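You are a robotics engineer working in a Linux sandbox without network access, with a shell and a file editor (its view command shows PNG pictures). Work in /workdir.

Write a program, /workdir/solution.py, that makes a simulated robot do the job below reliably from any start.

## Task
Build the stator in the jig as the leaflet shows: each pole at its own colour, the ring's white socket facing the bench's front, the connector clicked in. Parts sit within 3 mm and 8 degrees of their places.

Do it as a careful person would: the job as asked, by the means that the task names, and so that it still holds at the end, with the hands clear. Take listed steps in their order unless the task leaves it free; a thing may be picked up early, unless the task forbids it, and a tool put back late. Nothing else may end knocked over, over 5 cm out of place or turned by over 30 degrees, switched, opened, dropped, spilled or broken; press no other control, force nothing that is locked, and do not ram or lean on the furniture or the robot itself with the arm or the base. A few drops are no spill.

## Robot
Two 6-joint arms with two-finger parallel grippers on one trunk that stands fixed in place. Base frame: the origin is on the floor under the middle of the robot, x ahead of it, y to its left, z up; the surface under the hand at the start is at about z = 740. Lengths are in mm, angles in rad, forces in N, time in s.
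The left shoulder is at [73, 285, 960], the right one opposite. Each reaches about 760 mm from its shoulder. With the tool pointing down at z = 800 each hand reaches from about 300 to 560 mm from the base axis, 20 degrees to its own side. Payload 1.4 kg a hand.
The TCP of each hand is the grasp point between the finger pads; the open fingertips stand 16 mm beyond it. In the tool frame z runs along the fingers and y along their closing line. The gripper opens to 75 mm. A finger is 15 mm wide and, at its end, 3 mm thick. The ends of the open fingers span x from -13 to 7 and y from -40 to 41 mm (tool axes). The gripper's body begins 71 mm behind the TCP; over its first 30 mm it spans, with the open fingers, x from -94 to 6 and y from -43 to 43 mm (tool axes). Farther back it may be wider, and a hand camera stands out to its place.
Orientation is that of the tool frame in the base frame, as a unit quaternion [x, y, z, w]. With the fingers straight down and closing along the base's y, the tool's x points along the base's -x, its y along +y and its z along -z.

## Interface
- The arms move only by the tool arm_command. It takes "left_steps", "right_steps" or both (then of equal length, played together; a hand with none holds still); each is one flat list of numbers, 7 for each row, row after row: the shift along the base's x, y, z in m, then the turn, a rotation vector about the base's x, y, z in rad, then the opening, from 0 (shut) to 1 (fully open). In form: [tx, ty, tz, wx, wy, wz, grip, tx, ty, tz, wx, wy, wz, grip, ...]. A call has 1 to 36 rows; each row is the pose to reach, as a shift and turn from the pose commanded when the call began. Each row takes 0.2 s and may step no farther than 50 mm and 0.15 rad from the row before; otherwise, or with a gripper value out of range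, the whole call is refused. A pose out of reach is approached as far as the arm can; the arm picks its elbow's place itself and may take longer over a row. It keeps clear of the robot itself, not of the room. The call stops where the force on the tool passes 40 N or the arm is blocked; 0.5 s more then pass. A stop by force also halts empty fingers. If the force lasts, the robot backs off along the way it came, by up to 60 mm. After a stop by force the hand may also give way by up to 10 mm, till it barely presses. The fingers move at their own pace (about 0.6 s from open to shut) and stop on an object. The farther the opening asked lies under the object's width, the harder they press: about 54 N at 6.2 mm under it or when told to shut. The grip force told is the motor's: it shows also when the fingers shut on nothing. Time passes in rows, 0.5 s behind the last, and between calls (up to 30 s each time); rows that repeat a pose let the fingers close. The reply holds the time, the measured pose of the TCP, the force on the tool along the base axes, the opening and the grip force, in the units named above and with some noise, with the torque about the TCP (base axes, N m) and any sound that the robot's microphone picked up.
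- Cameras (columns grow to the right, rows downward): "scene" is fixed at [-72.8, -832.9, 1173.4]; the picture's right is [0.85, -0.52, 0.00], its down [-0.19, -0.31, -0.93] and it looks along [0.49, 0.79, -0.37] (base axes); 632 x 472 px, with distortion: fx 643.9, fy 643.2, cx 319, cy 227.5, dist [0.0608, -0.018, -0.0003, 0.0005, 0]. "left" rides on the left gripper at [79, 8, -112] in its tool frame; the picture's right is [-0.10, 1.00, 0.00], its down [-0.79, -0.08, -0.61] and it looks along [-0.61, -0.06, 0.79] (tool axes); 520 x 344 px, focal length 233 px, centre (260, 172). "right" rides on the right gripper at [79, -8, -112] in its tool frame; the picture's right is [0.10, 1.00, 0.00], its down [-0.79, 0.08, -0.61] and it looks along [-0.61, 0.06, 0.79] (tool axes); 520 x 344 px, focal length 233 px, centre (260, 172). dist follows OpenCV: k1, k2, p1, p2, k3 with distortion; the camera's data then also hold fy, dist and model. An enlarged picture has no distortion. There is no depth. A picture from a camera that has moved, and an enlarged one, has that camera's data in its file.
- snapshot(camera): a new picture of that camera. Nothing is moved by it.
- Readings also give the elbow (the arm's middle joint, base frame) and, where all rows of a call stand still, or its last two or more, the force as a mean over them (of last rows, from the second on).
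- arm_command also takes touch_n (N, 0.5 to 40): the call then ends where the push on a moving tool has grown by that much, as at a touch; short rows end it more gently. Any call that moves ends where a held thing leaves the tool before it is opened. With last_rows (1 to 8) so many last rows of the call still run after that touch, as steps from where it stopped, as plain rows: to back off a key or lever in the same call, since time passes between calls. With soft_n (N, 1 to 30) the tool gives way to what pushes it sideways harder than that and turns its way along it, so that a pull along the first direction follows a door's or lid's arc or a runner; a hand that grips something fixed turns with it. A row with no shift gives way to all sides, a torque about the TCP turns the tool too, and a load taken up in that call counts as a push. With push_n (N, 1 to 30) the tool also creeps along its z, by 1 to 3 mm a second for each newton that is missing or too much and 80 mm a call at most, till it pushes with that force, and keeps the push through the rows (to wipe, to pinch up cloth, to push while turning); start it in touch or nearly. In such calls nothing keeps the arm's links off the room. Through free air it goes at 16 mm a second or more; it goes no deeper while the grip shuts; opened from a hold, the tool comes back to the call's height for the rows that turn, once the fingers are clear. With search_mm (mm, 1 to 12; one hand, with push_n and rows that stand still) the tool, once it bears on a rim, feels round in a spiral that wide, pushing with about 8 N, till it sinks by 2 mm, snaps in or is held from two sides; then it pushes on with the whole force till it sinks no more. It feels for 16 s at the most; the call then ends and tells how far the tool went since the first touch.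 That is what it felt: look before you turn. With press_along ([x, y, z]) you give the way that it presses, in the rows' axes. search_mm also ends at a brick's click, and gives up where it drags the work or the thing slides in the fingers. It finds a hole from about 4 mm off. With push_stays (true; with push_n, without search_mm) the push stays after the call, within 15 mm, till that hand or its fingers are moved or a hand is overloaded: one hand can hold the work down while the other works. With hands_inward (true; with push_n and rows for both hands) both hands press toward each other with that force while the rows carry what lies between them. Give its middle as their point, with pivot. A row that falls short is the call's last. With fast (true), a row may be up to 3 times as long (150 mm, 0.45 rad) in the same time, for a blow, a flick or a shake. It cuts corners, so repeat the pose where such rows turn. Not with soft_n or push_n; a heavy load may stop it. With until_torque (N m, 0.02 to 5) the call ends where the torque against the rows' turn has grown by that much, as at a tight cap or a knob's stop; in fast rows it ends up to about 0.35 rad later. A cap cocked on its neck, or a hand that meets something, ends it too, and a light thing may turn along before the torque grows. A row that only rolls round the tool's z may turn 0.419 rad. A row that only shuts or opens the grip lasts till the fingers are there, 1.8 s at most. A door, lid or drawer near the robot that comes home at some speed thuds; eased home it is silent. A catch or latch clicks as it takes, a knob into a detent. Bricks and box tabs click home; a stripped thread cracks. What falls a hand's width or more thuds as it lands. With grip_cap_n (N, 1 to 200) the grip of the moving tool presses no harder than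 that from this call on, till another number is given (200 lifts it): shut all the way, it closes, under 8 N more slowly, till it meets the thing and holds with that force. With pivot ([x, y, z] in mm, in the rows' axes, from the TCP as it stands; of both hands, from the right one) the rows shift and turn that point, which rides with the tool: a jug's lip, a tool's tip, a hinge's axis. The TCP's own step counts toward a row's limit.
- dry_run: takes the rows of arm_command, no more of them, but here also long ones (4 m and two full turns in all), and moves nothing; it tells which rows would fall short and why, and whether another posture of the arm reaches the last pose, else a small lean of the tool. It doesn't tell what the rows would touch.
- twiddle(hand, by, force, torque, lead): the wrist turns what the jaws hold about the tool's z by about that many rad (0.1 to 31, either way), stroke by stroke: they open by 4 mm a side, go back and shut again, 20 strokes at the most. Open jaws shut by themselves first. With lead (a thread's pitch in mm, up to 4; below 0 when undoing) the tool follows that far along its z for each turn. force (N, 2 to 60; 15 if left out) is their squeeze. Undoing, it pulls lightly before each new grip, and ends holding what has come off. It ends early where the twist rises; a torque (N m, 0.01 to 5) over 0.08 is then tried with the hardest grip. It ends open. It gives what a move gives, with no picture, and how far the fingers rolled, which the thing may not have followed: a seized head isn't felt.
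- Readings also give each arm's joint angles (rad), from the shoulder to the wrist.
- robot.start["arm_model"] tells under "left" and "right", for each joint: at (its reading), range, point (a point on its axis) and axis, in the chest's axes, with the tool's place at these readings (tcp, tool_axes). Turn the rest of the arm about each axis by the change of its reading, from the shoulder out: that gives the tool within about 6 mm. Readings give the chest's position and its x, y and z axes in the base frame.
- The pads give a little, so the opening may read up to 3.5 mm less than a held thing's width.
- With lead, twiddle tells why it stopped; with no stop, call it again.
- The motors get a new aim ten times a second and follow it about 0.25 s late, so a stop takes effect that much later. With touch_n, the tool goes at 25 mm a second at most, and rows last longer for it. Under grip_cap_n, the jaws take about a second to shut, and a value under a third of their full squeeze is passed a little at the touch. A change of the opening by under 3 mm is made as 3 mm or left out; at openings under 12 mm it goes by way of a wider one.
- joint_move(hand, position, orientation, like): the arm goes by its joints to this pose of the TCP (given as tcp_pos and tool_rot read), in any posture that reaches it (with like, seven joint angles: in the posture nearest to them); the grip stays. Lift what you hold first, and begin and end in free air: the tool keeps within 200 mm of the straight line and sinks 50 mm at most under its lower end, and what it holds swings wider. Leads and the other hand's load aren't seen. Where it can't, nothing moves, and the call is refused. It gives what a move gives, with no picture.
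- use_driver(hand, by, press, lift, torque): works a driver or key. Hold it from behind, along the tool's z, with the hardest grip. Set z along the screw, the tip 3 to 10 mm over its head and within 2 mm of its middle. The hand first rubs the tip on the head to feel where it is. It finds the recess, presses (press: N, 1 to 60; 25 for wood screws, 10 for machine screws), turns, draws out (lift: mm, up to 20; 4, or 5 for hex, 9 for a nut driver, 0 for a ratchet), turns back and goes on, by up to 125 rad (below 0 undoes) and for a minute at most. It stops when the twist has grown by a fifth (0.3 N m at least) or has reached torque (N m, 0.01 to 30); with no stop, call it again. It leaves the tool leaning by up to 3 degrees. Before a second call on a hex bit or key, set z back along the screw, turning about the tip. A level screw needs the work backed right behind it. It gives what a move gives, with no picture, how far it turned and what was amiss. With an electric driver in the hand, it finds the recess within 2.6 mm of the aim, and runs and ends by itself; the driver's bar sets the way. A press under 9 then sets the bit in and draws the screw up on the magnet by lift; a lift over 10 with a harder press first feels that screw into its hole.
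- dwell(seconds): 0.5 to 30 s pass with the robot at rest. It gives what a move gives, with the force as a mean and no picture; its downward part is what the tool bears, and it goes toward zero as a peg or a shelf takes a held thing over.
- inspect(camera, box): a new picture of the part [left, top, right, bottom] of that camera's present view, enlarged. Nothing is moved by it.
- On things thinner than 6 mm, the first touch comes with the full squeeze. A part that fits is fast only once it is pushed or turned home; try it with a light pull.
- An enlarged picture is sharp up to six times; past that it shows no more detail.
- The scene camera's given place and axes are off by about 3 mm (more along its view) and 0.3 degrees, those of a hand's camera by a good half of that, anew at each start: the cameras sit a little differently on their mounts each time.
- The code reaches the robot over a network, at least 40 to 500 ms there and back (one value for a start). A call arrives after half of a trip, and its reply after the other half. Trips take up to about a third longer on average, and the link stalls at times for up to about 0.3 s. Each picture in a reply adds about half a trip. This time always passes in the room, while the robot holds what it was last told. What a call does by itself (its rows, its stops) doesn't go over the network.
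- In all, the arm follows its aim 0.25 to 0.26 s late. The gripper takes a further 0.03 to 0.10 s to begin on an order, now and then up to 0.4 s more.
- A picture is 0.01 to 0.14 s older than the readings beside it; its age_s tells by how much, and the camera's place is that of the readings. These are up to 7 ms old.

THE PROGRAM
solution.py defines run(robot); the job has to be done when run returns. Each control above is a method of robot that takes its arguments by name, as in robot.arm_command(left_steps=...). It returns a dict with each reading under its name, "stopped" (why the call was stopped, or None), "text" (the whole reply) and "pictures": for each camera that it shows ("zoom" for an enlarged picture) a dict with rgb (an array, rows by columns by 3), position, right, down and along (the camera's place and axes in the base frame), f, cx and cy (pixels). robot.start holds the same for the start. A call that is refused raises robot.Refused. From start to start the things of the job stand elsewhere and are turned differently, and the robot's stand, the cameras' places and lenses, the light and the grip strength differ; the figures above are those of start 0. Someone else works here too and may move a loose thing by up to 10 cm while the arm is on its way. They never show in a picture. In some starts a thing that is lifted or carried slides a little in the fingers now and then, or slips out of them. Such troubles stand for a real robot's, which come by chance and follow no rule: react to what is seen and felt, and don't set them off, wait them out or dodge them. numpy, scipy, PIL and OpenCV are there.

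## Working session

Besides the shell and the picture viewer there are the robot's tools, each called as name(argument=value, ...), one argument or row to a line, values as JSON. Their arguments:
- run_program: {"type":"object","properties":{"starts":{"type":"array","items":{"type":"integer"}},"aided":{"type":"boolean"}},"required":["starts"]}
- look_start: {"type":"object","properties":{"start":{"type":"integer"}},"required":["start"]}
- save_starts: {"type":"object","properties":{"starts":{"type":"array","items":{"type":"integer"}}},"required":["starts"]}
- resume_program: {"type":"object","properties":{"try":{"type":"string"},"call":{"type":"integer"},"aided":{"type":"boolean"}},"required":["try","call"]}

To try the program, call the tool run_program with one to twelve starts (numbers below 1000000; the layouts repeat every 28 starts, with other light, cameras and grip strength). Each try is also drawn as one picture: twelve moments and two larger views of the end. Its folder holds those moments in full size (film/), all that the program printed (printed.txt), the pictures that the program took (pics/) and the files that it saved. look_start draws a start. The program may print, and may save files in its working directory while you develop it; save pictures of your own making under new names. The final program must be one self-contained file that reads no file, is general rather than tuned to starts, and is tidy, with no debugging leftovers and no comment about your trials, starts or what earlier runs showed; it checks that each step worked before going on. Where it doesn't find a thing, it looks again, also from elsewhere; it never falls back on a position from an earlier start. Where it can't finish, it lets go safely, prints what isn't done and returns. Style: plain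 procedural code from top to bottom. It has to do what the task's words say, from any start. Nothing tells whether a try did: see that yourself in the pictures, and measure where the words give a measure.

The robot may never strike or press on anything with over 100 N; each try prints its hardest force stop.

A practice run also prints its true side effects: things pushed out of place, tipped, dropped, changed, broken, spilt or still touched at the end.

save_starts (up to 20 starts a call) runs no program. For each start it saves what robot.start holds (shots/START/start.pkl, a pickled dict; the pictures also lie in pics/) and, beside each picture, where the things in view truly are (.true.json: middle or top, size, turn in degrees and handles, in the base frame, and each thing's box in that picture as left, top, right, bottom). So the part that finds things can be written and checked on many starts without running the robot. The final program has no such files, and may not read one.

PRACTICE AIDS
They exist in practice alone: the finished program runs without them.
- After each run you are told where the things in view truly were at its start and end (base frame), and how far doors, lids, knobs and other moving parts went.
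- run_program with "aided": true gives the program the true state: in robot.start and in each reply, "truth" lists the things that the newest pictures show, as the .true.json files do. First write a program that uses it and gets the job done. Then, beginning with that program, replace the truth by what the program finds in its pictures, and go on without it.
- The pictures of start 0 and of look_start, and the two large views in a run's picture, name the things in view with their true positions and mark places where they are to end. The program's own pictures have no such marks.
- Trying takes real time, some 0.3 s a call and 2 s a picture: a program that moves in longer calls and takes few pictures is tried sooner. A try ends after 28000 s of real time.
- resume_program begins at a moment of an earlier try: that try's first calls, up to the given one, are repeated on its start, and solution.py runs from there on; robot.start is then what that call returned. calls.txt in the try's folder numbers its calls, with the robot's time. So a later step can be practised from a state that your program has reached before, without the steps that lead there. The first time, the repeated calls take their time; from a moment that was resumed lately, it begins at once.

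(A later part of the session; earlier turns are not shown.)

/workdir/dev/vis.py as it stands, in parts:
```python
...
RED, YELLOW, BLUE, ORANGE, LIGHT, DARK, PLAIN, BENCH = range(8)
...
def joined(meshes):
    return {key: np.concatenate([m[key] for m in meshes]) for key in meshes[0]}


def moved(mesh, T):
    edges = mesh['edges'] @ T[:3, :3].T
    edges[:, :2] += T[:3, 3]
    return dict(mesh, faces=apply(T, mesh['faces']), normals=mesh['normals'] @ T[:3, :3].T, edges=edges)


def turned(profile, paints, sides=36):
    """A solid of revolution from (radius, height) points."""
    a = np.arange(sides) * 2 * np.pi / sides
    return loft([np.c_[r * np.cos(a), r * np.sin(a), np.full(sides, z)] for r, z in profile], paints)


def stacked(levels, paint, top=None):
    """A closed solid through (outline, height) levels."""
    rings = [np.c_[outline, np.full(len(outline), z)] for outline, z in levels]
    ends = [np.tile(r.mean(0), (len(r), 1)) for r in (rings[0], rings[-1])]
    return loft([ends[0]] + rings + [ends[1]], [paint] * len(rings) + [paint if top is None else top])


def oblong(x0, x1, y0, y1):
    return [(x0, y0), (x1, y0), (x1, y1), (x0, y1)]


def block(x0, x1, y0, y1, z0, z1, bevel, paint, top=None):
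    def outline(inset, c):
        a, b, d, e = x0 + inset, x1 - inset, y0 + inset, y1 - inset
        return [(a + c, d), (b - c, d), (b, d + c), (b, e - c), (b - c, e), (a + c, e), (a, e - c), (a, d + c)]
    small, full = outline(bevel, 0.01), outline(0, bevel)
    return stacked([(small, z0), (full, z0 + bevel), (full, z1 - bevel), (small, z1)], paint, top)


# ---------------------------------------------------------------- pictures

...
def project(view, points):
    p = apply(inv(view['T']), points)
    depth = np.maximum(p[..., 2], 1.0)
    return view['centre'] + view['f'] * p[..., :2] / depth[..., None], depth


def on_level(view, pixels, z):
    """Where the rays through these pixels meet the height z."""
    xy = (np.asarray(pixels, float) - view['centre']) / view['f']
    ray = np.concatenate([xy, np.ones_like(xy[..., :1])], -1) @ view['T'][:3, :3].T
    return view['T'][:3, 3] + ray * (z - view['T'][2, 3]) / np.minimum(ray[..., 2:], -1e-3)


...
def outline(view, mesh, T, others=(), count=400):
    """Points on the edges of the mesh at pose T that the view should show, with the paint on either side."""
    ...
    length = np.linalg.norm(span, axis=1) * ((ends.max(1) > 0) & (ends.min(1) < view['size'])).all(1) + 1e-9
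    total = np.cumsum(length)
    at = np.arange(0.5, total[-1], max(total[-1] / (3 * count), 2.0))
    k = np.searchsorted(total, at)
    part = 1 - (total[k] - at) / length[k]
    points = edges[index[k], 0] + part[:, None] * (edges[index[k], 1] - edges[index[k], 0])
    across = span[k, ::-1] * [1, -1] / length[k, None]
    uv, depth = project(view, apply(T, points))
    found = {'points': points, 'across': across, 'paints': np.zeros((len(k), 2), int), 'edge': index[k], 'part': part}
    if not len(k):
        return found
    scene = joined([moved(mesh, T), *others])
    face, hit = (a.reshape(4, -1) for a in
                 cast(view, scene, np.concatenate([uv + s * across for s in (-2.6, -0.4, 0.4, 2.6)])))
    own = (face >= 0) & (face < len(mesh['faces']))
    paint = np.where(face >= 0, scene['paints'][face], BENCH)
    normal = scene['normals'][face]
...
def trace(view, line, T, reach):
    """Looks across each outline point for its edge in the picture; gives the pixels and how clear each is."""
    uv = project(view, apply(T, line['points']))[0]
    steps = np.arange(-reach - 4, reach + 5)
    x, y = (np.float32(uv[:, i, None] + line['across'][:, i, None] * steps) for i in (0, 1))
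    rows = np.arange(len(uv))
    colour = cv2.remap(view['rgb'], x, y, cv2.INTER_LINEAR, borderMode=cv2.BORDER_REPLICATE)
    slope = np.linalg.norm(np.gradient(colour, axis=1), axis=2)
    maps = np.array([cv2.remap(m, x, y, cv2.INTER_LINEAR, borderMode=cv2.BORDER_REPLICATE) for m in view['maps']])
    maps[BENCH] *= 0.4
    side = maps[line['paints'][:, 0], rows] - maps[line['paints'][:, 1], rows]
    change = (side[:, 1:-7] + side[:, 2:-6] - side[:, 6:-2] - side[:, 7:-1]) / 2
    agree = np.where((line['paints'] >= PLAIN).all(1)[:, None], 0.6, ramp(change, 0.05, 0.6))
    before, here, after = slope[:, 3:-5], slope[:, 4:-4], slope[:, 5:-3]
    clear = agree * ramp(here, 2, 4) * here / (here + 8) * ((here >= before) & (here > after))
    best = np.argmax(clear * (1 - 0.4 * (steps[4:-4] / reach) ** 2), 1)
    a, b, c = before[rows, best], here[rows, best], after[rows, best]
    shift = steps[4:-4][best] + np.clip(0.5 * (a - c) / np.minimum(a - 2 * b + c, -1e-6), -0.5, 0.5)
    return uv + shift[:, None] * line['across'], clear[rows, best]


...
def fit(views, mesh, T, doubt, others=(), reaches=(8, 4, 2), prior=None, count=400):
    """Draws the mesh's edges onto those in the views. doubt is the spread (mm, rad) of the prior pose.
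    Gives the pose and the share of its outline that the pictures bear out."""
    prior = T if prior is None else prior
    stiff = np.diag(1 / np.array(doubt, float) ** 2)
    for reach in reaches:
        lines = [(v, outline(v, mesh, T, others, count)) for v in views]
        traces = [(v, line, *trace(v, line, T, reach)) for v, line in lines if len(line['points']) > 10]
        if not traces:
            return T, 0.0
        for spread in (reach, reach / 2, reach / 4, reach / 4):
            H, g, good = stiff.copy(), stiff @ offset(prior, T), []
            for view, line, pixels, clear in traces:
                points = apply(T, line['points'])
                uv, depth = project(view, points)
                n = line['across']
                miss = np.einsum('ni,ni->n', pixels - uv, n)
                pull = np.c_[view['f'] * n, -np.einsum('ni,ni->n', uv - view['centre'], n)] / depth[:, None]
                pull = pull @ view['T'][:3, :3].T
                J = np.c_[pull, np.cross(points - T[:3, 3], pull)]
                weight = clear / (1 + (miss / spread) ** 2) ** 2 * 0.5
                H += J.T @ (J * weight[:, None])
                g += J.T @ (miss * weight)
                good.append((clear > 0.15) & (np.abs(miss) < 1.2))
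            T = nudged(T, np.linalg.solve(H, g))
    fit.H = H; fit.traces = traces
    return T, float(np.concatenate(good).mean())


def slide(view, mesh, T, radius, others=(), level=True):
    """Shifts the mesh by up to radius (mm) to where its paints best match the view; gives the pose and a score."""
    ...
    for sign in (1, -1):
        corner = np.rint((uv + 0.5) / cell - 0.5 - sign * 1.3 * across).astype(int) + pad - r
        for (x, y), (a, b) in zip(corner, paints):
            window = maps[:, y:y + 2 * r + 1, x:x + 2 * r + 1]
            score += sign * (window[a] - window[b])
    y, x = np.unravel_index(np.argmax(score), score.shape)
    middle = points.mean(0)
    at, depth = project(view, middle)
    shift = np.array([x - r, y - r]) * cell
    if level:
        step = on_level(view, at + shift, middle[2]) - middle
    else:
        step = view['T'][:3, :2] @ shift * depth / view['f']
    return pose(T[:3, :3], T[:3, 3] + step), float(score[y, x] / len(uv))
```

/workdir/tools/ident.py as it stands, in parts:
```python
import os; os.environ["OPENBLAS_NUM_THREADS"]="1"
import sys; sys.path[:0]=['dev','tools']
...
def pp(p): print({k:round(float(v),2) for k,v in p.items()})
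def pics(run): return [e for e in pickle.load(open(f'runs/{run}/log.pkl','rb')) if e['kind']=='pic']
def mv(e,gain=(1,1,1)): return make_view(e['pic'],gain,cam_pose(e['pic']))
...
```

```bash
mkdir -p /workdir/src && cd /workdir/src && cat > 1_geometry.py <<'E'
"""Builds the nine-pole stator in its jig, guided by the hand cameras.

Each part is located by drawing a model of it onto enlarged pictures. The arms are soft and their joints stick, so
the last millimetres of every approach are made in small taps, with a new look after each. Lengths are in mm.
"""
import itertools

import cv2
import numpy as np
from scipy.spatial.transform import Rotation as Rot

BENCH_Z = 740.0
UP = np.array([0.0, 0.0, 1.0])


# ---------------------------------------------------------------- poses and kinematics

SHOULDERS = {'left': np.array([60.0, 300.0, 960.0]), 'right': np.array([60.0, -300.0, 960.0])}
SHOULDER_OUT, UPPER_ARM, FOREARM, WRIST_LINK = 20.0, 264.0, 252.24, 74.0
STRAIGHT_ELBOW = 0.24017
WRIST = np.array([-44.0, 0.0, -166.3])
LIMITS = np.array([[-1.7, -1.536, 0.035, -1.536, -1.536, -2.059], [1.7, 2.059, 3.054, 1.536, 1.536, 2.059]])


def rx(a):
    c, s = np.cos(a), np.sin(a)
    return np.array([[1, 0, 0], [0, c, -s], [0, s, c]])


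def ry(a):
    c, s = np.cos(a), np.sin(a)
    return np.array([[c, 0, s], [0, 1, 0], [-s, 0, c]])


def rz(a):
    c, s = np.cos(a), np.sin(a)
    return np.array([[c, -s, 0], [s, c, 0], [0, 0, 1]])


def pose(R, p=(0, 0, 0)):
    T = np.eye(4)
    T[:3, :3], T[:3, 3] = R, p
    return T


def shift(x=0.0, y=0.0, z=0.0):
    return pose(np.eye(3), (x, y, z))


def inv(T):
    return pose(T[:3, :3].T, -T[:3, :3].T @ T[:3, 3])


def apply(T, points):
    return np.asarray(points) @ T[:3, :3].T + T[:3, 3]


def nudged(T, step):
    """The pose shifted, and turned about its own origin, along the base's axes."""
    return pose(Rot.from_rotvec(step[3:]).as_matrix() @ T[:3, :3], T[:3, 3] + step[:3])


def offset(A, B):
    """The step that takes pose B to pose A."""
    return np.r_[A[:3, 3] - B[:3, 3], Rot.from_matrix(A[:3, :3] @ B[:3, :3].T).as_rotvec()]


def apart(A, B):
    """The level distance between two poses."""
    return float(np.hypot(*(A - B)[:2, 3]))


def forward(hand, q):
    """The tool's pose at these six joint angles."""
    pitch = np.cumsum(q[1:4]) - [0, STRAIGHT_ELBOW, 0]
    links = np.array([UPPER_ARM, FOREARM, WRIST_LINK])
    wrist = rz(q[0]) @ [SHOULDER_OUT + links @ np.sin(pitch), 0, links @ np.cos(pitch)]
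    R = rz(q[0]) @ ry(pitch[2]) @ rx(q[4]) @ rz(q[5])
    return pose(R, SHOULDERS[hand] + wrist - R @ WRIST)


def inverse(hand, T):
    """The joint angles for this pose of the tool; out of reach, the elbow comes out straight."""
    wrist = apply(T, WRIST) - SHOULDERS[hand]
    swing = np.arctan2(wrist[1], wrist[0])
    R = rz(-swing) @ T[:3, :3]
    pitch = np.arctan2(R[0, 2], R[2, 2]) % (2 * np.pi)
    out = np.hypot(wrist[0], wrist[1]) - SHOULDER_OUT - WRIST_LINK * np.sin(pitch)
    up = wrist[2] - WRIST_LINK * np.cos(pitch)
    bend = np.arccos(min(max((out ** 2 + up ** 2 - UPPER_ARM ** 2 - FOREARM ** 2) / (2 * UPPER_ARM * FOREARM), -1), 1))
    lean = np.arctan2(out, up) - np.arctan2(FOREARM * np.sin(bend), UPPER_ARM + FOREARM * np.cos(bend))
    elbow = bend + STRAIGHT_ELBOW
    return np.array([swing, lean, elbow, pitch - lean - elbow,
                     np.arctan2(-R[1, 2], np.hypot(R[1, 0], R[1, 1])), np.arctan2(R[1, 0], R[1, 1])])


def jacobian(hand, q, rider):
    """How a frame that rides with the tool shifts and turns with each joint."""
    T = forward(hand, q) @ rider
    return np.array([offset(forward(hand, q + step) @ rider, T) for step in np.eye(6) * 1e-5]).T / 1e-5


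E
python3 - <<'E'
s=open('/workdir/dev/vis.py').read()
a,b=s.split('# ---------------------------------------------------------------- pictures')
b='# ---------------------------------------------------------------- pictures'+b
b=b.replace(", 'edge': index[k], 'part': part}","}").replace("    fit.H = H; fit.traces = traces\n","")
b=b.replace("""    shift = steps[4:-4][best] + np.clip(0.5 * (a - c) / np.minimum(a - 2 * b + c, -1e-6), -0.5, 0.5)
    return uv + shift[:, None]""","""    way = steps[4:-4][best] + np.clip(0.5 * (a - c) / np.minimum(a - 2 * b + c, -1e-6), -0.5, 0.5)
    return uv + way[:, None]""").replace("shift = np.array([x - r, y - r]) * cell","way = np.array([x - r, y - r]) * cell").replace("at + shift,","at + way,").replace("@ shift * depth","@ way * depth")
b=b.replace('cell','grain')
open('/workdir/src/3_pictures.py','w').write(b.rstrip()+'\n\n\n')
open('/workdir/src/2_shapes.py','w').write(a+'''def pocket(k):
    """The pose of a pole in the jig's k-th pocket, counted from the front; its colour is k % 3."""
    return pose(rz(np.radians(180 + 40 * k))) @ shift(20.3)


def jig_mesh():
    meshes = [block(-49, 49, -49, 49, -15, 0, 2, DARK),
              turned([(36.1, 0), (36.1, 7), (29.23, 7), (28, 5.5), (28, 0), (0, 0.02)], [LIGHT] * 4 + [DARK]),
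              turned([(12.45, 0.03), (12.44, 0.03), (12.44, 5.5), (11.21, 7), (0, 7)], [DARK] + [LIGHT] * 3)]
    divider = stacked([(oblong(11, 29, -w, w), z) for w, z in ((1.02, 0.04), (1.02, 5.7), (0.73, 6))], LIGHT)
    for k in range(9):
        meshes.append(moved(turned([(5, 0), (5, 0.3), (0, 0.3)], [k % 3] * 2, 24), pocket(k) @ shift(22.2)))
        meshes.append(moved(divider, pose(rz(np.radians(40 * k)))))
    for x, y in itertools.product((-42.1, 42.1), repeat=2):
        meshes.append(moved(turned([(4.5, 0), (4.5, 1.5), (0, 1.5)], [PLAIN, LIGHT], 6), pose(rz(np.pi / 2), (x, y, 0))))
    return joined(meshes)


def pole_mesh(paint):
    head = [(-7.42, -4.4), (5.45, -9.07), (7, 0), (5.45, 9.07), (-7.42, 4.4)]
    foot = [(-7.11, -3.31), (5.7, -7.96), (6.95, 0), (5.7, 7.96), (-7.11, 3.31)]
    return joined([stacked([(foot, 0), (foot, 7)], paint), stacked([(head, 7), (head, 21.94)], PLAIN),
                   stacked([(head, 21.94), (head, 26)], paint)])


def shell_mesh():
    return turned([(28.9, 0), (30.5, 0), (30.5, 23), (28.9, 23), (28, 22), (28, 1), (28.9, 0)],
                  [PLAIN, PLAIN, LIGHT, PLAIN, PLAIN, PLAIN], 48)


def ring_mesh():
    tracks = [(r + side, 12.2) for r in (25.09, 22.09, 19.09) for side in (0.66, -0.66)]
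    body = turned([(13.16, 0), (26.5, 0), (27.5, 1), (27.5, 12), *tracks, (14.2, 12), (13.16, 10.9), (13.16, 0),
                   (13.26, 0)], [DARK] * 3 + [DARK, ORANGE] * 3 + [DARK] * 4, 40)
    walls = [(2.35, 4.62, -6.75, 6.75), (-4.62, -2.35, -6.75, 6.75), (-4.62, 4.62, 6.35, 8.62),
             (-4.62, 4.62, -8.62, -6.35)]
    return joined([body] + [moved(block(*wall, -1, 6, 0.4, LIGHT), SOCKET) for wall in walls])


def can_mesh():
    return turned([(0, 0), (11.5, 0), (12.5, 1.2), (12.5, 26), (15.5, 26), (15.5, 28), (12.5, 28), (12.5, 38),
                   (11.3, 38), (10.3, 37), (10.3, 28), (0, 28)], [PLAIN] * 5 + [LIGHT, PLAIN, LIGHT] + [PLAIN] * 3)


def connector_mesh():
    return joined([block(-2, 2, -6, 6, 0, 6, 0.4, YELLOW), block(-4.5, 4.5, -8.5, 8.5, 5, 20, 1, ORANGE)])


def finger_mesh(gap):
    return joined([stacked([(oblong(back, 6, *sorted((side * gap / 2, side * (gap / 2 + thick)))), z)
                            for z, back, thick in FINGER], DARK) for side in (1, -1)])


# A finger in the tool's frame: z, the x of its slanted back edge, and its thickness. Its front edge is at x = 6.
FINGER = np.array([(-38, -70, 18), (-14, -36, 8), (0, -22, 5.5), (16, -6.5, 3)])
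SOCKET = shift(-21.82, 0, 12)
POLES = ('red pole', 'yellow pole', 'blue pole')
KINDS = {'jig': {'mesh': jig_mesh(), 'radius': 56, 'height': 7, 'count': 1},
         **{name: {'mesh': pole_mesh(k), 'radius': 10.6, 'height': 26, 'count': 3} for k, name in enumerate(POLES)},
         'shell': {'mesh': shell_mesh(), 'radius': 30.5, 'height': 23, 'count': 1},
         'ring': {'mesh': ring_mesh(), 'radius': 27.5, 'height': 12, 'count': 1},
         'can': {'mesh': can_mesh(), 'radius': 12.5, 'height': 38, 'count': 1},
         'connector': {'mesh': connector_mesh(), 'radius': 9.6, 'height': 20, 'count': 1}}


''')
E
cat > 4_motion.py <<'E'
# ---------------------------------------------------------------- moving a soft arm

# For each joint (rad): how far its aim must lead to keep it sliding; how far a tap of one row must reach, up and
# down, before it moves at all; and the share of the rest that it then follows.
DRAG = np.array([9, 28, 16, 15, 12, 11]) / 1000
KICK = np.array([[18, 36, 25, 17, 18, 15], [18, 44, 25, 17, 18, 15]]) / 1000
GIVE = np.array([1.0, 0.72, 0.9, 0.58, 0.62, 0.57])
JOINT_SETS = np.array(list(itertools.product((0, 1), repeat=6)))[1:]
FULL_GAP = 75.0


def camera_pose(picture):
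    axes = np.array([picture['right'], picture['down'], picture['along']]).T
    return pose(Rot.from_matrix(axes).as_matrix(), picture['position'])


def new_arm(robot, hand):
    """bias: what the joints (6) and the shoulder's place (3) truly differ by from their readings.
    rest: the lead of the aim at which a joint feels no pull."""
    arm = {'robot': robot, 'hand': hand, 'opening': FULL_GAP, 'load': None, 'bias': np.zeros(9),
           'rest': np.zeros(6), 'kick': KICK.copy(), 'gain': np.ones(3)}
    take_reading(arm, robot.start)
    arm['aim'] = arm['q']
    arm['mount'] = inv(tool_pose(arm)) @ camera_pose(robot.inspect(camera=hand, box=[0, 0, 260, 172])['pictures']['zoom'])
    return arm


def tool_pose(arm, q=None):
    return shift(*arm['bias'][6:]) @ forward(arm['hand'], (arm['q'] if q is None else q) + arm['bias'][:6])


def joints_for(arm, T):
    return inverse(arm['hand'], shift(*-arm['bias'][6:]) @ T) - arm['bias'][:6]


def within_reach(q, margin=0.0):
    return bool((q > LIMITS[0] + 0.05 + margin).all() and (q < LIMITS[1] - 0.05 - margin).all()
                and q[2] > STRAIGHT_ELBOW + 0.12 + 3 * margin)


def carry_load(arm):
    if arm['load']:
        arm['load']['T'] = tool_pose(arm) @ arm['load']['in hand']


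def take_reading(arm, reply):
    hand = arm['hand']
    q = np.array(reply[hand + '_joint angles'])[[0, 1, 3, 4, 5, 6]] - [0, 0, 0, 0, np.pi / 2, 0]
    arm['q'] = q * ([-1, 1, 1, 1, -1, -1] if hand == 'left' else 1)
    arm['gap'] = reply[hand + '_finger_gap']
    carry_load(arm)


def play(arm, aims, **options):
    """Aims the joints at these angles, one row each (more where a step would be too long)."""
    hand, rows = arm['hand'], [arm['aim']]
    for q in aims:
        step = offset(forward(hand, q + arm['rest']), forward(hand, rows[-1]))
        count = int(max(np.linalg.norm(step[:3]) / 48, np.linalg.norm(step[3:]) / 0.145)) + 1
        rows += list(np.linspace(rows[-1], q + arm['rest'], count + 1)[1:])
    for first in range(1, len(rows), 36):
        origin, chunk = forward(hand, arm['aim']), rows[first:first + 36]
        steps = [[*(offset(forward(hand, q), origin) / [1000, 1000, 1000, 1, 1, 1]), arm['opening'] / FULL_GAP]
                 for q in chunk]
        reply = arm['robot'].arm_command(**{hand + '_steps': np.ravel(steps).tolist()}, **options)
        take_reading(arm, reply)
        arm['aim'] = arm['q'] + arm['rest'] if reply['stopped'] else chunk[-1]
        if reply['stopped']:
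            break
    return reply


def follow(arm, path):
    """Leads the joints along a path, each far enough ahead to overcome its friction. Tells whether it got through."""
    lead, aims = np.zeros(6), []
    for before, q in zip([arm['q'], *path], path):
        lead = np.clip(lead + (q - before) / 0.004, -1, 1)
        aims.append(q + lead * DRAG)
    far = np.abs(path[-1] - arm['q']) > 0.03
    if play(arm, aims + [aims[-1], path[-1]])['stopped']:
        return False
    arm['rest'] += 0.2 * far * np.clip(path[-1] - arm['q'], -0.02, 0.02)
    return True


def eased(rows):
    """Shares of a way, one for each row, slow at both ends."""
    return (1 - np.cos(np.linspace(0, np.pi, int(rows) + 4)[1:])) / 2


def straight_path(arm, A, B, pace=8.0):
    step = offset(B, A)
    rows = max(np.linalg.norm(step[:3]) / pace, np.linalg.norm(step[3:]) / 0.05)
    return [joints_for(arm, nudged(A, step * share)) for share in eased(rows)]


def joint_path(arm, a, b):
    step = offset(tool_pose(arm, b), tool_pose(arm, a))
    rows = max(np.linalg.norm(step[:3]) / 26, np.linalg.norm(step[3:]) / 0.09, np.abs(b - a).max() / 0.09)
    return [a + (b - a) * share for share in eased(rows)]


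def glide(arm, T, pace=8.0):
    """Moves the tool straight to a pose, as far as that is within reach."""
    path = [q for q in straight_path(arm, tool_pose(arm), T, pace) if within_reach(q)]
    return bool(path) and follow(arm, path)


def set_opening(arm, gap, **options):
    rows = 3 + int(abs(gap - arm['gap']) / 25) + 3 * bool(options)
    arm['opening'] = min(gap, FULL_GAP)
    play(arm, [arm['q']] * rows, **options)


def misfit(now, goal, slack):
    """The step from now to goal in units of the slack, which is given along the goal's own axes."""
    return np.kron(np.eye(2), goal[:3, :3].T) @ offset(goal, now) / slack


def tap(arm, now, goal, slack):
    """Brings a frame that rides with the tool toward a goal, by one tap on as few joints as will do."""
    miss = misfit(now, goal, slack)
    effect = np.kron(np.eye(2), goal[:3, :3].T) @ jacobian(
        arm['hand'], arm['q'] + arm['bias'][:6], inv(tool_pose(arm)) @ now) / np.array(slack)[:, None]
    weight = (effect ** 2).sum(0)
    choices = []
    for used in JOINT_SETS:
        A = effect * used
        step = np.linalg.solve(A.T @ A + np.diag(weight * 0.015), A.T @ miss)
        scatter = weight @ (0.015 * step ** 2 + used * 0.0012 ** 2)
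        choices.append((((miss - A @ step) ** 2).sum() + scatter, step))
    step = min(choices, key=lambda choice: choice[0])[1]
    step = step / max(1, (np.abs(step) / [0.015, 0.02, 0.035, 0.035, 0.035, 0.05]).max())
    way, sign, q = ((step < 0).astype(int), np.arange(6)), np.sign(step), arm['q']
    play(arm, [q, q + sign * arm['kick'][way] + step / GIVE, q + step, q + step])
    short = sign * (q + step - arm['q']) / GIVE
    arm['kick'][way] += np.clip(0.4 * short, -0.003, 0.003) / (1 + np.abs(step) / 0.02)
    arm['kick'] = np.clip(arm['kick'], 0.4 * KICK, 1.8 * KICK)


E
```

```text
(no output)
```

```bash
cd /workdir/src && cat > 5_looking.py <<'E'
# ---------------------------------------------------------------- looking with a hand camera

PICTURE = np.array([520, 344])
FOCAL = 233.1
BENCH_COLOUR = np.array([105.0, 135.0, 117.0])
BIAS_DOUBT = np.array([0.01, 0.01, 0.01, 0.025, 0.02, 0.025, 4.0, 4.0, 1.0])


def whole_view(arm):
    """A whole picture; the bench in it sets the camera's colour balance."""
    picture = arm['robot'].snapshot(camera=arm['hand'])['pictures'][arm['hand']]
    pixels = picture['rgb'][:PICTURE[1] // 2].reshape(-1, 3).astype(float)
    green = pixels[(pixels[:, 1] > 1.1 * pixels[:, 0]) & (pixels[:, 1] > 0.95 * pixels[:, 2]) & (pixels[:, 1] > 50)]
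    if len(green) > len(pixels) / 3:
        arm['gain'] = BENCH_COLOUR / np.median(green, 0)
    return make_view(picture, arm['gain'], tool_pose(arm) @ arm['mount'])


def close_view(arm, point, radius):
    """An enlarged picture of all within this radius of the point."""
    camera = tool_pose(arm) @ arm['mount']
    at, depth = project({'T': camera, 'f': FOCAL, 'centre': PICTURE / 2}, point)
    half = np.clip(radius * FOCAL / depth / PICTURE[1], 1 / 12, 1 / 2.2) * PICTURE
    at = np.clip(at, half, PICTURE - half)
    picture = arm['robot'].inspect(camera=arm['hand'], box=np.r_[at - half, at + half].tolist())['pictures']['zoom']
    return make_view(picture, arm['gain'], camera)


def middle(thing):
    return apply(thing['T'], UP * KINDS[thing['kind']]['height'] / 2)


def view_of(arm, thing, margin):
    kind = KINDS[thing['kind']]
    return close_view(arm, middle(thing), np.hypot(kind['radius'], kind['height'] / 2) + margin)


def hiders(cell, arm, thing):
    """The meshes of the fingers and of all that stands near the thing."""
    near = [other for other in cell['things'] if other is not thing
            and apart(other['T'], thing['T']) < KINDS[other['kind']]['radius'] + KINDS[thing['kind']]['radius'] + 45]
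    return [moved(finger_mesh(arm['gap']), tool_pose(arm))] + [moved(KINDS[t['kind']]['mesh'], t['T']) for t in near]


def measure(cell, arm, thing, search, doubt, level=True):
    """The thing's pose in a new picture, looked for within search mm of where it should be, and how well it fits."""
    view, mesh, others = view_of(arm, thing, search + 3), KINDS[thing['kind']]['mesh'], hiders(cell, arm, thing)
    T = slide(view, mesh, thing['T'], search, others, level)[0]
    return fit([view], mesh, T, doubt, others, (8, 4, 2) if search > 5 else (4, 2), thing['T'])


def sight_jig(cell, arm, search=4):
    """Corrects the arm's bias by where its camera sees the jig. Tells whether it did see it."""
    T, quality = measure(cell, arm, cell['jig'], search, [search] * 3 + [search / 500] * 3)
    if quality < 0.45:
        return False
    effect = np.c_[jacobian(arm['hand'], arm['q'] + arm['bias'][:6], inv(tool_pose(arm)) @ T), np.eye(6)[:, :3]]
    spread = effect * BIAS_DOUBT ** 2
    noise = np.diag([0.02] * 3 + [0.0003] * 3) ** 2
    arm['bias'] += spread.T @ np.linalg.solve(spread @ effect.T + noise, offset(cell['jig']['T'], T))
    carry_load(arm)
    return True


def sight_thing(cell, arm, thing, search=4):
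    """Updates the pose of a thing that rests somewhere. Tells whether it is there."""
    T, quality = measure(cell, arm, thing, search, [search] * 3 + [search / 500] * 2 + [search / 60])
    if quality > 0.5:
        thing['T'] = T
    return quality > 0.5


def sight_load(cell, arm, search=2):
    """Updates how the held thing sits in the fingers. Tells whether it is there."""
    T, quality = measure(cell, arm, arm['load'], search, [search / 2] * 3 + [search / 50] * 3, level=False)
    if quality > 0.45:
        arm['load']['in hand'] = inv(tool_pose(arm)) @ T
        carry_load(arm)
    return quality > 0.45


def fingertip_ray(arm, side):
    """The way from the camera to the corner of an open finger in the tool's axes, if only bench is behind it."""
    tool = tool_pose(arm)
    corner = apply(tool, (6, side * FULL_GAP / 2, 16))
    view = close_view(arm, corner, 10)
    u, v = project(view, corner)[0].astype(int)
    rgb, bench = view['rgb'][v - 75:v + 75, u - 75:u + 75], view['maps'][BENCH, v - 75:v + 75, u - 75:u + 75]
    y, x = np.nonzero(rgb[..., 1] < (np.median(rgb[:10, :, 1]) + 35) / 2)
    if bench[:10].mean() < 0.8 or not 200 < len(x) < 7000:
        return None
    lead = -y - 0.9 * side * x
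    best = lead >= lead.max() - 1
    x, y = x[best].mean(), y[best].mean()
    if y < 12 or bench[:int(y) - 9].min() < 0.1:
        return None
    ray = arm['mount'][:3, :3] @ np.r_[([u - 75 + x, v - 75 + y] - view['centre']) / view['f'], 1]
    return ray / np.hypot(ray[0], ray[2])


def seat_camera(arm, rays):
    """Sets the camera's place on the hand from the rays to both fingertips, whose distance is known."""
    distance = (FULL_GAP + 0.3) / (rays[1][1] - rays[-1][1])
    arm['mount'][:3, 3] = (6, 0, 16) - distance * (rays[1] + rays[-1]) / 2


E
cat > ../dev/debug.py <<'E'


# ======== development hooks
import pickle, time, traceback
np.set_printoptions(precision=2, suppress=True, linewidth=200)
LOG = []; NPIC = [0]; CALLS = [0]
def deg(o): return np.r_[o[:3], np.degrees(o[3:])]
def draw(view, mesh, T, others=(), s=1.5, txt=''):
    im = cv2.resize(np.clip(view['rgb'], 0, 255).astype(np.uint8), None, fx=s, fy=s, interpolation=cv2.INTER_CUBIC)
    l = outline(view, mesh, T, others)
    if len(l['points']):
        uv = project(view, apply(T, l['points']))[0]; px, cl = trace(view, l, T, 2)
        for u, p, c in zip(uv, px, cl):
            ok = c > 0.15 and np.linalg.norm(u - p) < 1.2
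            cv2.circle(im, tuple(int(x) for x in np.rint((u + .5) * s - .5)), 1, (0, 255, 0) if ok else (255, 0, 255), -1)
    cv2.putText(im, txt, (4, 14), 0, 0.5, (255, 255, 0), 1, 16)
    return im
_measure, _play, _tap, _follow, _make_view = measure, play, tap, follow, make_view
LAST = {}
def make_view(picture, gain, T):
    NPIC[0] += 1
    LAST['pic'] = dict(n=NPIC[0], jpg=cv2.imencode('.jpg', picture['rgb'][..., ::-1], [1, 95, cv2.IMWRITE_JPEG_SAMPLING_FACTOR, cv2.IMWRITE_JPEG_SAMPLING_FACTOR_444])[1], f=picture['f'], cx=picture['cx'], cy=picture['cy'], gain=np.array(gain), T=T.copy(), call=CALLS[0])
    LOG.append(dict(kind='pic', **LAST['pic']))
    return _make_view(picture, gain, T)
def measure(cell, arm, thing, search, doubt, level=True):
    T0 = thing['T'].copy()
    T, q = _measure(cell, arm, thing, search, doubt, level)
    LOG.append(dict(kind='measure', n=NPIC[0], what=thing['kind'], T0=T0, T=T, q=q, search=search, doubt=doubt, level=level, tool=tool_pose(arm), gap=arm['gap'], hand=arm['hand'], joints=arm['q'].copy(), bias=arm['bias'].copy(), held=thing is arm['load'],
                    others=[(t['kind'], t['T'].copy()) for t in cell['things'] if t is not thing and apart(t['T'], T0) < 160]))
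    print(f"    #{NPIC[0]} {thing['kind']} q={q:.2f}", deg(offset(T, T0)), ('in hand', (inv(tool_pose(arm)) @ T)[:3, 3]) if thing is arm['load'] else '')
    return T, q
def play(arm, aims, **o):
    q0 = arm['q'].copy(); r = _play(arm, aims, **o)
    LOG.append(dict(kind='play', hand=arm['hand'], q0=q0, aims=np.array(aims), q=arm['q'].copy(), rest=arm['rest'].copy(), kick=arm['kick'].copy(), f=r[arm['hand'] + '_ft_force'], gap=arm['gap'], t=r['t'], call=CALLS[0]))
    extra = [l for l in r['text'].split('\n') if not l.startswith(('t:', 'left', 'right', 'chest'))]
    if r['stopped'] or extra: print('  !! call', CALLS[0], r['stopped'], extra)
    return r
def tap(arm, now, goal, slack):
    q0 = arm['q'].copy(); r = _tap(arm, now, goal, slack)
    print(f'   tap c{CALLS[0]} miss', deg(misfit(now, goal, 1)), 'want', np.rint((LOG[-1]['aims'][-1] - q0) * 1e3), 'got', np.rint((arm['q'] - q0) * 1e3), 'gap', arm['gap'])
    return r
def follow(arm, path):
    r = _follow(arm, path)
    print(f"   move c{CALLS[0]} t={LOG[-1]['t']} {arm['hand']} rows", len(path), 'to', tool_pose(arm)[:3, 3], 'err', np.rint((arm['q'] - path[-1]) * 1e3), (tool_pose(arm) - tool_pose(arm, path[-1]))[:3, 3], 'gap', arm['gap'])
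    return r
class Counter:
    def __init__(self, robot): self.r = robot
    def __getattr__(self, k):
        a = getattr(self.r, k)
        if k in ('arm_command', 'inspect', 'snapshot', 'dwell', 'dry_run', 'joint_move'): CALLS[0] += 1
        return a
_run = run
def run(robot):
    t = time.time(); c = time.process_time()
    try: _run(Counter(robot))
    except Exception: traceback.print_exc(); print(traceback.format_exc())
    print('wall', round(time.time() - t), 'cpu', round(time.process_time() - c), 'calls', CALLS[0])
    pickle.dump(LOG, open('log.pkl', 'wb'))
E
cat > ../dev/e9.py <<'E'
PARK = {'left': np.array([0.7, -0.2, 1.9, 1.3, 0, 0]), 'right': np.array([-0.7, -0.2, 1.9, 1.3, 0, 0])}
def run(robot):
    arms = {h: new_arm(robot, h) for h in SHOULDERS}
    for h in arms: follow(arms[h], joint_path(arms[h], arms[h]['q'], PARK[h]))
    for h, arm in arms.items():
        s = 1 if h == 'right' else -1
        for a in (-0.3, 0.15, 0.55, 0.9):
            T = pose(rz(s * a) @ ry(np.pi + np.radians(-8)), SHOULDERS[h] + rz(s * a) @ [460, 0, -70])
            q = joints_for(arm, T); print(q, within_reach(q))
            follow(arm, joint_path(arm, arm['q'], q))
            v = whole_view(arm); print(arm['gain'])
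            rays = {side: fingertip_ray(arm, side) for side in (1, -1)}
            print(rays)
            if all(r is not None for r in rays.values()):
                seat_camera(arm, rays); print('mount', arm['mount'][:3, 3])
        follow(arm, joint_path(arm, arm['q'], PARK[h]))
E
cd .. && cat src/[1-5]_*.py dev/e9.py dev/debug.py > solution.py && python3 -c "
exec(open('solution.py').read())
for r,z,t in ((460,-70,-8),(440,-50,-10),(420,-40,-15),(480,-60,-15),(450,-30,-20)):
    T=pose(ry(np.pi+np.radians(t)),SHOULDERS['right']+[r,0,z]); q=inverse('right',T)
    C=T@pose(Rot.from_rotvec([-0.535,-0.483,1.4145]).as_matrix(),[79.9,-6.35,-111.8]); v=dict(T=C,f=233.1,centre=PICTURE/2)
    print(r,z,t,q,within_reach(q),C[:3,3],on_level(v,[[0,0],[260,0],[520,0],[0,130],[260,130],[520,130],[260,240]],750)[:,:2].round().tolist())
"
```

```text
460 -70 -8 [ 0.    0.85  0.97  1.19 -0.    0.  ] True [ 425.32 -306.35  989.59] [[487.0, -525.0], [465.0, -306.0], [443.0, -91.0], [631.0, -620.0], [596.0, -293.0], [562.0, 23.0], [874.0, -265.0]]
440 -50 -10 [ 0.    0.7   1.15  1.12 -0.    0.  ] True [ 401.9  -306.35 1006.23] [[477.0, -542.0], [453.0, -305.0], [430.0, -75.0], [638.0, -652.0], [598.0, -291.0], [560.0, 54.0], [925.0, -259.0]]
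420 -40 -15 [ 0.    0.51  1.4   0.96 -0.    0.  ] True [ 373.89 -306.35 1007.31] [[475.0, -551.0], [449.0, -305.0], [425.0, -71.0], [656.0, -685.0], [609.0, -290.0], [566.0, 77.0], [1041.0, -249.0]]
480 -60 -15 [ 0.    0.79  1.03  1.06 -0.    0.  ] True [ 433.89 -306.35  987.31] [[527.0, -532.0], [503.0, -306.0], [481.0, -90.0], [694.0, -656.0], [651.0, -291.0], [611.0, 47.0], [1049.0, -253.0]]
450 -30 -20 [ 0.    0.55  1.32  0.92 -0.    0.  ] True [ 396.68 -306.35 1007.73] [[525.0, -561.0], [497.0, -305.0], [472.0, -66.0], [734.0, -728.0], [677.0, -289.0], [626.0, 106.0], [1290.0, -231.0]]
```

```bash
cd /workdir && cat > dev/e9.py <<'E'
PARK = {'left': np.array([0.7, -0.2, 1.9, 1.3, 0, 0]), 'right': np.array([-0.7, -0.2, 1.9, 1.3, 0, 0])}
SURVEY = {'right': [(265, -240, 970, 0), (375, -240, 970, 0), (470, -240, 940, 5), (520, -240, 930, 15)],
          'left': [(265, 130, 970, 0), (365, 130, 960, 2), (450, 130, 940, 8), (500, 140, 930, 18)]}
def run(robot):
    arms = {h: new_arm(robot, h) for h in SHOULDERS}
    follow(arms['right'], joint_path(arms['right'], arms['right']['q'], PARK['right']))
    for h, arm in arms.items():
        for x, y, z, t in SURVEY[h]:
            q = joints_for(arm, pose(ry(np.pi - np.radians(t)), (x, y, z)))
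            follow(arm, joint_path(arm, arm['q'], q))
            v = whole_view(arm)
            rays = {side: fingertip_ray(arm, side) for side in (1, -1)}
            print(rays, arm['gain'])
            if all(r is not None for r in rays.values()):
                seat_camera(arm, rays); print('mount', arm['mount'][:3, 3])
        follow(arm, joint_path(arm, arm['q'], PARK[h]))
E
cat src/[1-5]_*.py dev/e9.py dev/debug.py > solution.py && python3 -c "
exec(open('solution.py').read())
for h in SURVEY:
  for x,y,z,t in SURVEY[h]:
    T=pose(ry(np.pi-np.radians(t)),[x,y,z]); q=inverse(h,T)
    C=T@pose(Rot.from_rotvec([-0.535,-0.483,1.4145]).as_matrix(),[79.9,-6.35,-111.8]); v=dict(T=C,f=233.1,centre=PICTURE/2)
    print(q,within_reach(q),C[:3,3],on_level(v,[[0,0],[260,0],[520,0],[0,130],[260,130],[520,130],[260,240]],750)[:,:2].round().tolist())
print(forward('right',PARK['right']))
"
```

```text
[ 0.24 -0.06  1.92  1.28  0.    0.24] True [ 185.1  -246.35 1081.8 ] [[222.0, -541.0], [193.0, -245.0], [163.0, 52.0], [398.0, -637.0], [357.0, -229.0], [317.0, 181.0], [640.0, -201.0]]
[0.17 0.35 1.45 1.34 0.   0.17] True [ 295.1  -246.35 1081.8 ] [[332.0, -541.0], [303.0, -245.0], [273.0, 52.0], [508.0, -637.0], [467.0, -229.0], [427.0, 181.0], [750.0, -201.0]]
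[0.14 0.68 1.06 1.31 0.01 0.14] True [ 380.66 -246.35 1044.41] [[440.0, -512.0], [413.0, -245.0], [387.0, 17.0], [608.0, -615.0], [568.0, -230.0], [529.0, 148.0], [869.0, -200.0]]
[0.13 0.71 1.04 1.13 0.03 0.13] True [ 413.89 -246.35 1017.31] [[519.0, -500.0], [492.0, -245.0], [467.0, -2.0], [707.0, -640.0], [658.0, -229.0], [613.0, 152.0], [1107.0, -186.0]]
[-0.6   0.11  1.75  1.28 -0.   -0.6 ] True [ 185.1   123.65 1081.8 ] [[222.0, -171.0], [193.0, 125.0], [163.0, 422.0], [398.0, -267.0], [357.0, 141.0], [317.0, 551.0], [640.0, 169.0]]
[-0.46  0.42  1.38  1.3  -0.02 -0.46] True [ 281.25  123.65 1068.94] [[328.0, -161.0], [300.0, 125.0], [272.0, 409.0], [502.0, -261.0], [461.0, 141.0], [421.0, 540.0], [752.0, 170.0]]
[-0.39  0.67  1.08  1.27 -0.05 -0.39] True [ 355.32  123.65 1039.59] [[430.0, -141.0], [403.0, 125.0], [377.0, 384.0], [604.0, -255.0], [561.0, 140.0], [520.0, 522.0], [898.0, 173.0]]
[-0.36  0.68  1.11  1.06 -0.11 -0.34] True [ 389.46  133.65 1011.64] [[508.0, -120.0], [481.0, 135.0], [456.0, 375.0], [708.0, -276.0], [655.0, 151.0], [607.0, 540.0], [1190.0, 202.0]]
[[  -0.76    0.64    0.11  219.54]
 [   0.64    0.76   -0.09 -434.38]
 [  -0.14    0.     -0.99 1002.57]
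 [   0.      0.      0.      1.  ]]
```

run_program(
  starts=[0],
)

```text
start 0: the program ran to its end; ended at 34 s after 37 calls; force stops 0; side effects: none; picture: runs/009_start0/film.png
truly, at the start (base frame, mm): red wound pole middle [336.0, -44.0, 753.0], turned -153.0 degrees; yellow wound pole middle [537.0, -32.0, 753.0], turned -158.0 degrees; blue wound pole middle [392.0, -54.0, 753.0], turned 45.0 degrees; red wound pole middle [424.0, -6.0, 753.0], turned -121.0 degrees; yellow wound pole middle [495.0, -32.0, 753.0], turned -24.0 degrees; blue wound pole middle [267.0, -2.0, 753.0], turned -157.0 degrees; red wound pole middle [511.0, 107.0, 753.0], turned 165.0 degrees; yellow wound pole middle [307.0, 7.0, 753.0], turned 156.0 degrees; blue wound pole middle [355.0, 59.0, 753.0], turned -150.0 degrees; stator shell middle [268.0, -348.0, 751.0], turned 92.0 degrees; bus ring middle [422.0, -430.0, 749.0], turned -69.0 degrees; rotor can middle [525.0, -169.0, 759.0], turned 154.0 degrees; phase connector middle [439.0, -352.0, 744.0], turned -173.0 degrees
truly, at the end (base frame, mm): red wound pole middle [336.0, -44.0, 753.0], turned -153.0 degrees; yellow wound pole middle [537.0, -32.0, 753.0], turned -158.0 degrees; blue wound pole middle [392.0, -54.0, 753.0], turned 45.0 degrees; red wound pole middle [424.0, -6.0, 753.0], turned -121.0 degrees; yellow wound pole middle [495.0, -32.0, 753.0], turned -24.0 degrees; blue wound pole middle [267.0, -2.0, 753.0], turned -157.0 degrees; red wound pole middle [511.0, 107.0, 753.0], turned 165.0 degrees; yellow wound pole middle [307.0, 7.0, 753.0], turned 156.0 degrees; blue wound pole middle [355.0, 59.0, 753.0], turned -150.0 degrees; stator shell middle [268.0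, -348.0, 751.0], turned 92.0 degrees; bus ring middle [422.0, -430.0, 749.0], turned -69.0 degrees; rotor can middle [525.0, -169.0, 759.0], turned 154.0 degrees; phase connector middle [439.0, -352.0, 744.0], turned -173.0 degrees
   move c3 t=3.3 right rows 11 to [ 218.8  -435.55 1005.49] err [-2. -9. -5.  2.  5. -2.] [-0.74 -1.17  2.93] gap 75.0
   move c4 t=5.7 left rows 7 to [263.45 130.43 970.51] err [-3. -9.  7. -2. -2. -3.] [-1.55  0.43  0.51] gap 75.0
{1: array([-0.49,  0.22,  0.87]), -1: None} [0.98 0.94 0.89]
   move c8 t=8.3 left rows 7 to [363.79 131.   954.62] err [-1. 10.  9. -3. -4.  3.] [-1.21  1.   -5.38] gap 75.0
{1: array([-0.49,  0.22,  0.87]), -1: None} [1.09 1.05 0.99]
   move c12 t=10.7 left rows 6 to [450.89 130.57 938.33] err [-0.  4. -1. -2. -6.  0.] [ 0.89  0.57 -1.67] gap 75.0
{1: array([-0.49,  0.22,  0.87]), -1: None} [0.91 0.88 0.83]
   move c16 t=12.9 left rows 5 to [497.74 141.23 927.98] err [-0. -1.  8.  3. -2.  1.] [-2.26  1.23 -2.02] gap 75.0
{1: array([-0.49,  0.22,  0.87]), -1: None} [0.99 0.95 0.9 ]
   move c20 t=17.7 left rows 18 to [ 219.43  432.58 1004.91] err [ -7. -11.  -1.   4.  -2.  -5.] [-0.11 -1.8   2.34] gap 75.0
   move c21 t=21.2 right rows 13 to [ 263.97 -240.86  966.34] err [-4.  9.  9. -4. -4. -6.] [-1.03 -0.86 -3.66] gap 75.0
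{1: None, -1: array([-0.5 , -0.2 ,  0.87])} [0.91 0.93 0.9 ]
   move c25 t=24.0 right rows 8 to [ 375.11 -239.    967.12] err [ 2. 12. -3.  2.  0.  5.] [ 0.11  1.   -2.88] gap 75.0
{1: None, -1: array([-0.5 , -0.2 ,  0.87])} [0.83 0.84 0.82]
   move c29 t=26.6 right rows 7 to [ 470.27 -238.87  939.44] err [ 2. -2.  5. -6.  0.  5.] [ 0.27  1.13 -0.56] gap 75.0
{1: array([-0.5 ,  0.32,  0.87]), -1: array([-0.5 , -0.2 ,  0.87])} [0.88 0.88 0.86]
mount [  78.73   -8.79 -110.07]
   move c33 t=28.9 right rows 5 to [ 519.47 -239.41  929.39] err [ 1.  4. -5.  6. -0.  2.] [-0.53  0.59 -0.61] gap 75.0
{1: None, -1: None} [0.86 0.87 0.85]
   move c37 t=33.5 right rows 17 to [ 219.09 -433.22 1003.66] err [  4. -11.   4.  -1.   2.   3.] [-0.45  1.16  1.09] gap 75.0
wall 25 cpu 0 calls 37
```

```bash
cd /workdir && cat > tools/lib.py <<'E'
import os; os.environ["OPENBLAS_NUM_THREADS"]="1"
import sys, glob, pickle, time; sys.path[:0]=['/workdir/tools']
from plot import panel, grid as pgrid
for _f in sorted(glob.glob('/workdir/src/*.py')): exec(compile(open(_f).read(),_f,'exec'))
np.set_printoptions(precision=2,suppress=True,linewidth=190)
_d=open('/workdir/dev/debug.py').read(); exec(_d[_d.index('def deg'):_d.index('_measure, _play')])
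def rundir(r): return sorted(glob.glob(f'/workdir/runs/{r}*' if '_' not in r else f'/workdir/runs/{r.replace("_","_start") if "start" not in r else r}'))[0]
def loadlog(r): return pickle.load(open(rundir(r)+'/log.pkl','rb'))
def topic(e): return dict(rgb=cv2.imdecode(e['jpg'],1)[...,::-1],f=e['f'],cx=e['cx'],cy=e['cy'])
def toview(e): return make_view(topic(e),e['gain'],e['T'])
def others_of(m): return [moved(finger_mesh(m['gap']),m['tool'])]+[moved(KINDS[k]['mesh'],T) for k,T in m['others']]
E
cat > tools/see.py <<'E'
exec(open('/workdir/tools/lib.py').read())
L=loadlog(sys.argv[1]); cols=int(sys.argv[2]); s=float(sys.argv[3])
P={e['n']:e for e in L if e['kind']=='pic'}; M={e['n']:e for e in L if e['kind']=='measure'}
ns=[]
for a in sys.argv[4:]:
    if a=='whole': ns+=[n for n in P if P[n]['f']<240]
    elif '-' in a: x,y=map(int,a.split('-')); ns+=range(x,y+1)
    else: ns.append(a)
ims=[]
for n in ns:
    raw=str(n).endswith('r'); n=int(str(n).rstrip('r'))
    v=toview(P[n])
    if n in M and not raw: m=M[n]; ims.append(draw(v,KINDS[m['what']]['mesh'],m['T'],others_of(m),s,f"{n} {m['what']} {m['q']:.2f}"))
    else:
        im=cv2.resize(np.clip(topic(P[n])['rgb']*P[n]['gain'],0,255).astype(np.uint8),None,fx=s,fy=s,interpolation=cv2.INTER_CUBIC); cv2.putText(im,str(n),(4,14),0,0.5,(255,255,0),1,16); ims.append(im)
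pgrid(ims,cols,'/workdir/tmp/a.png')
E
python3 tools/see.py 009 4 0.8 whole 3 6 14 23
```

```text
(no output)
```

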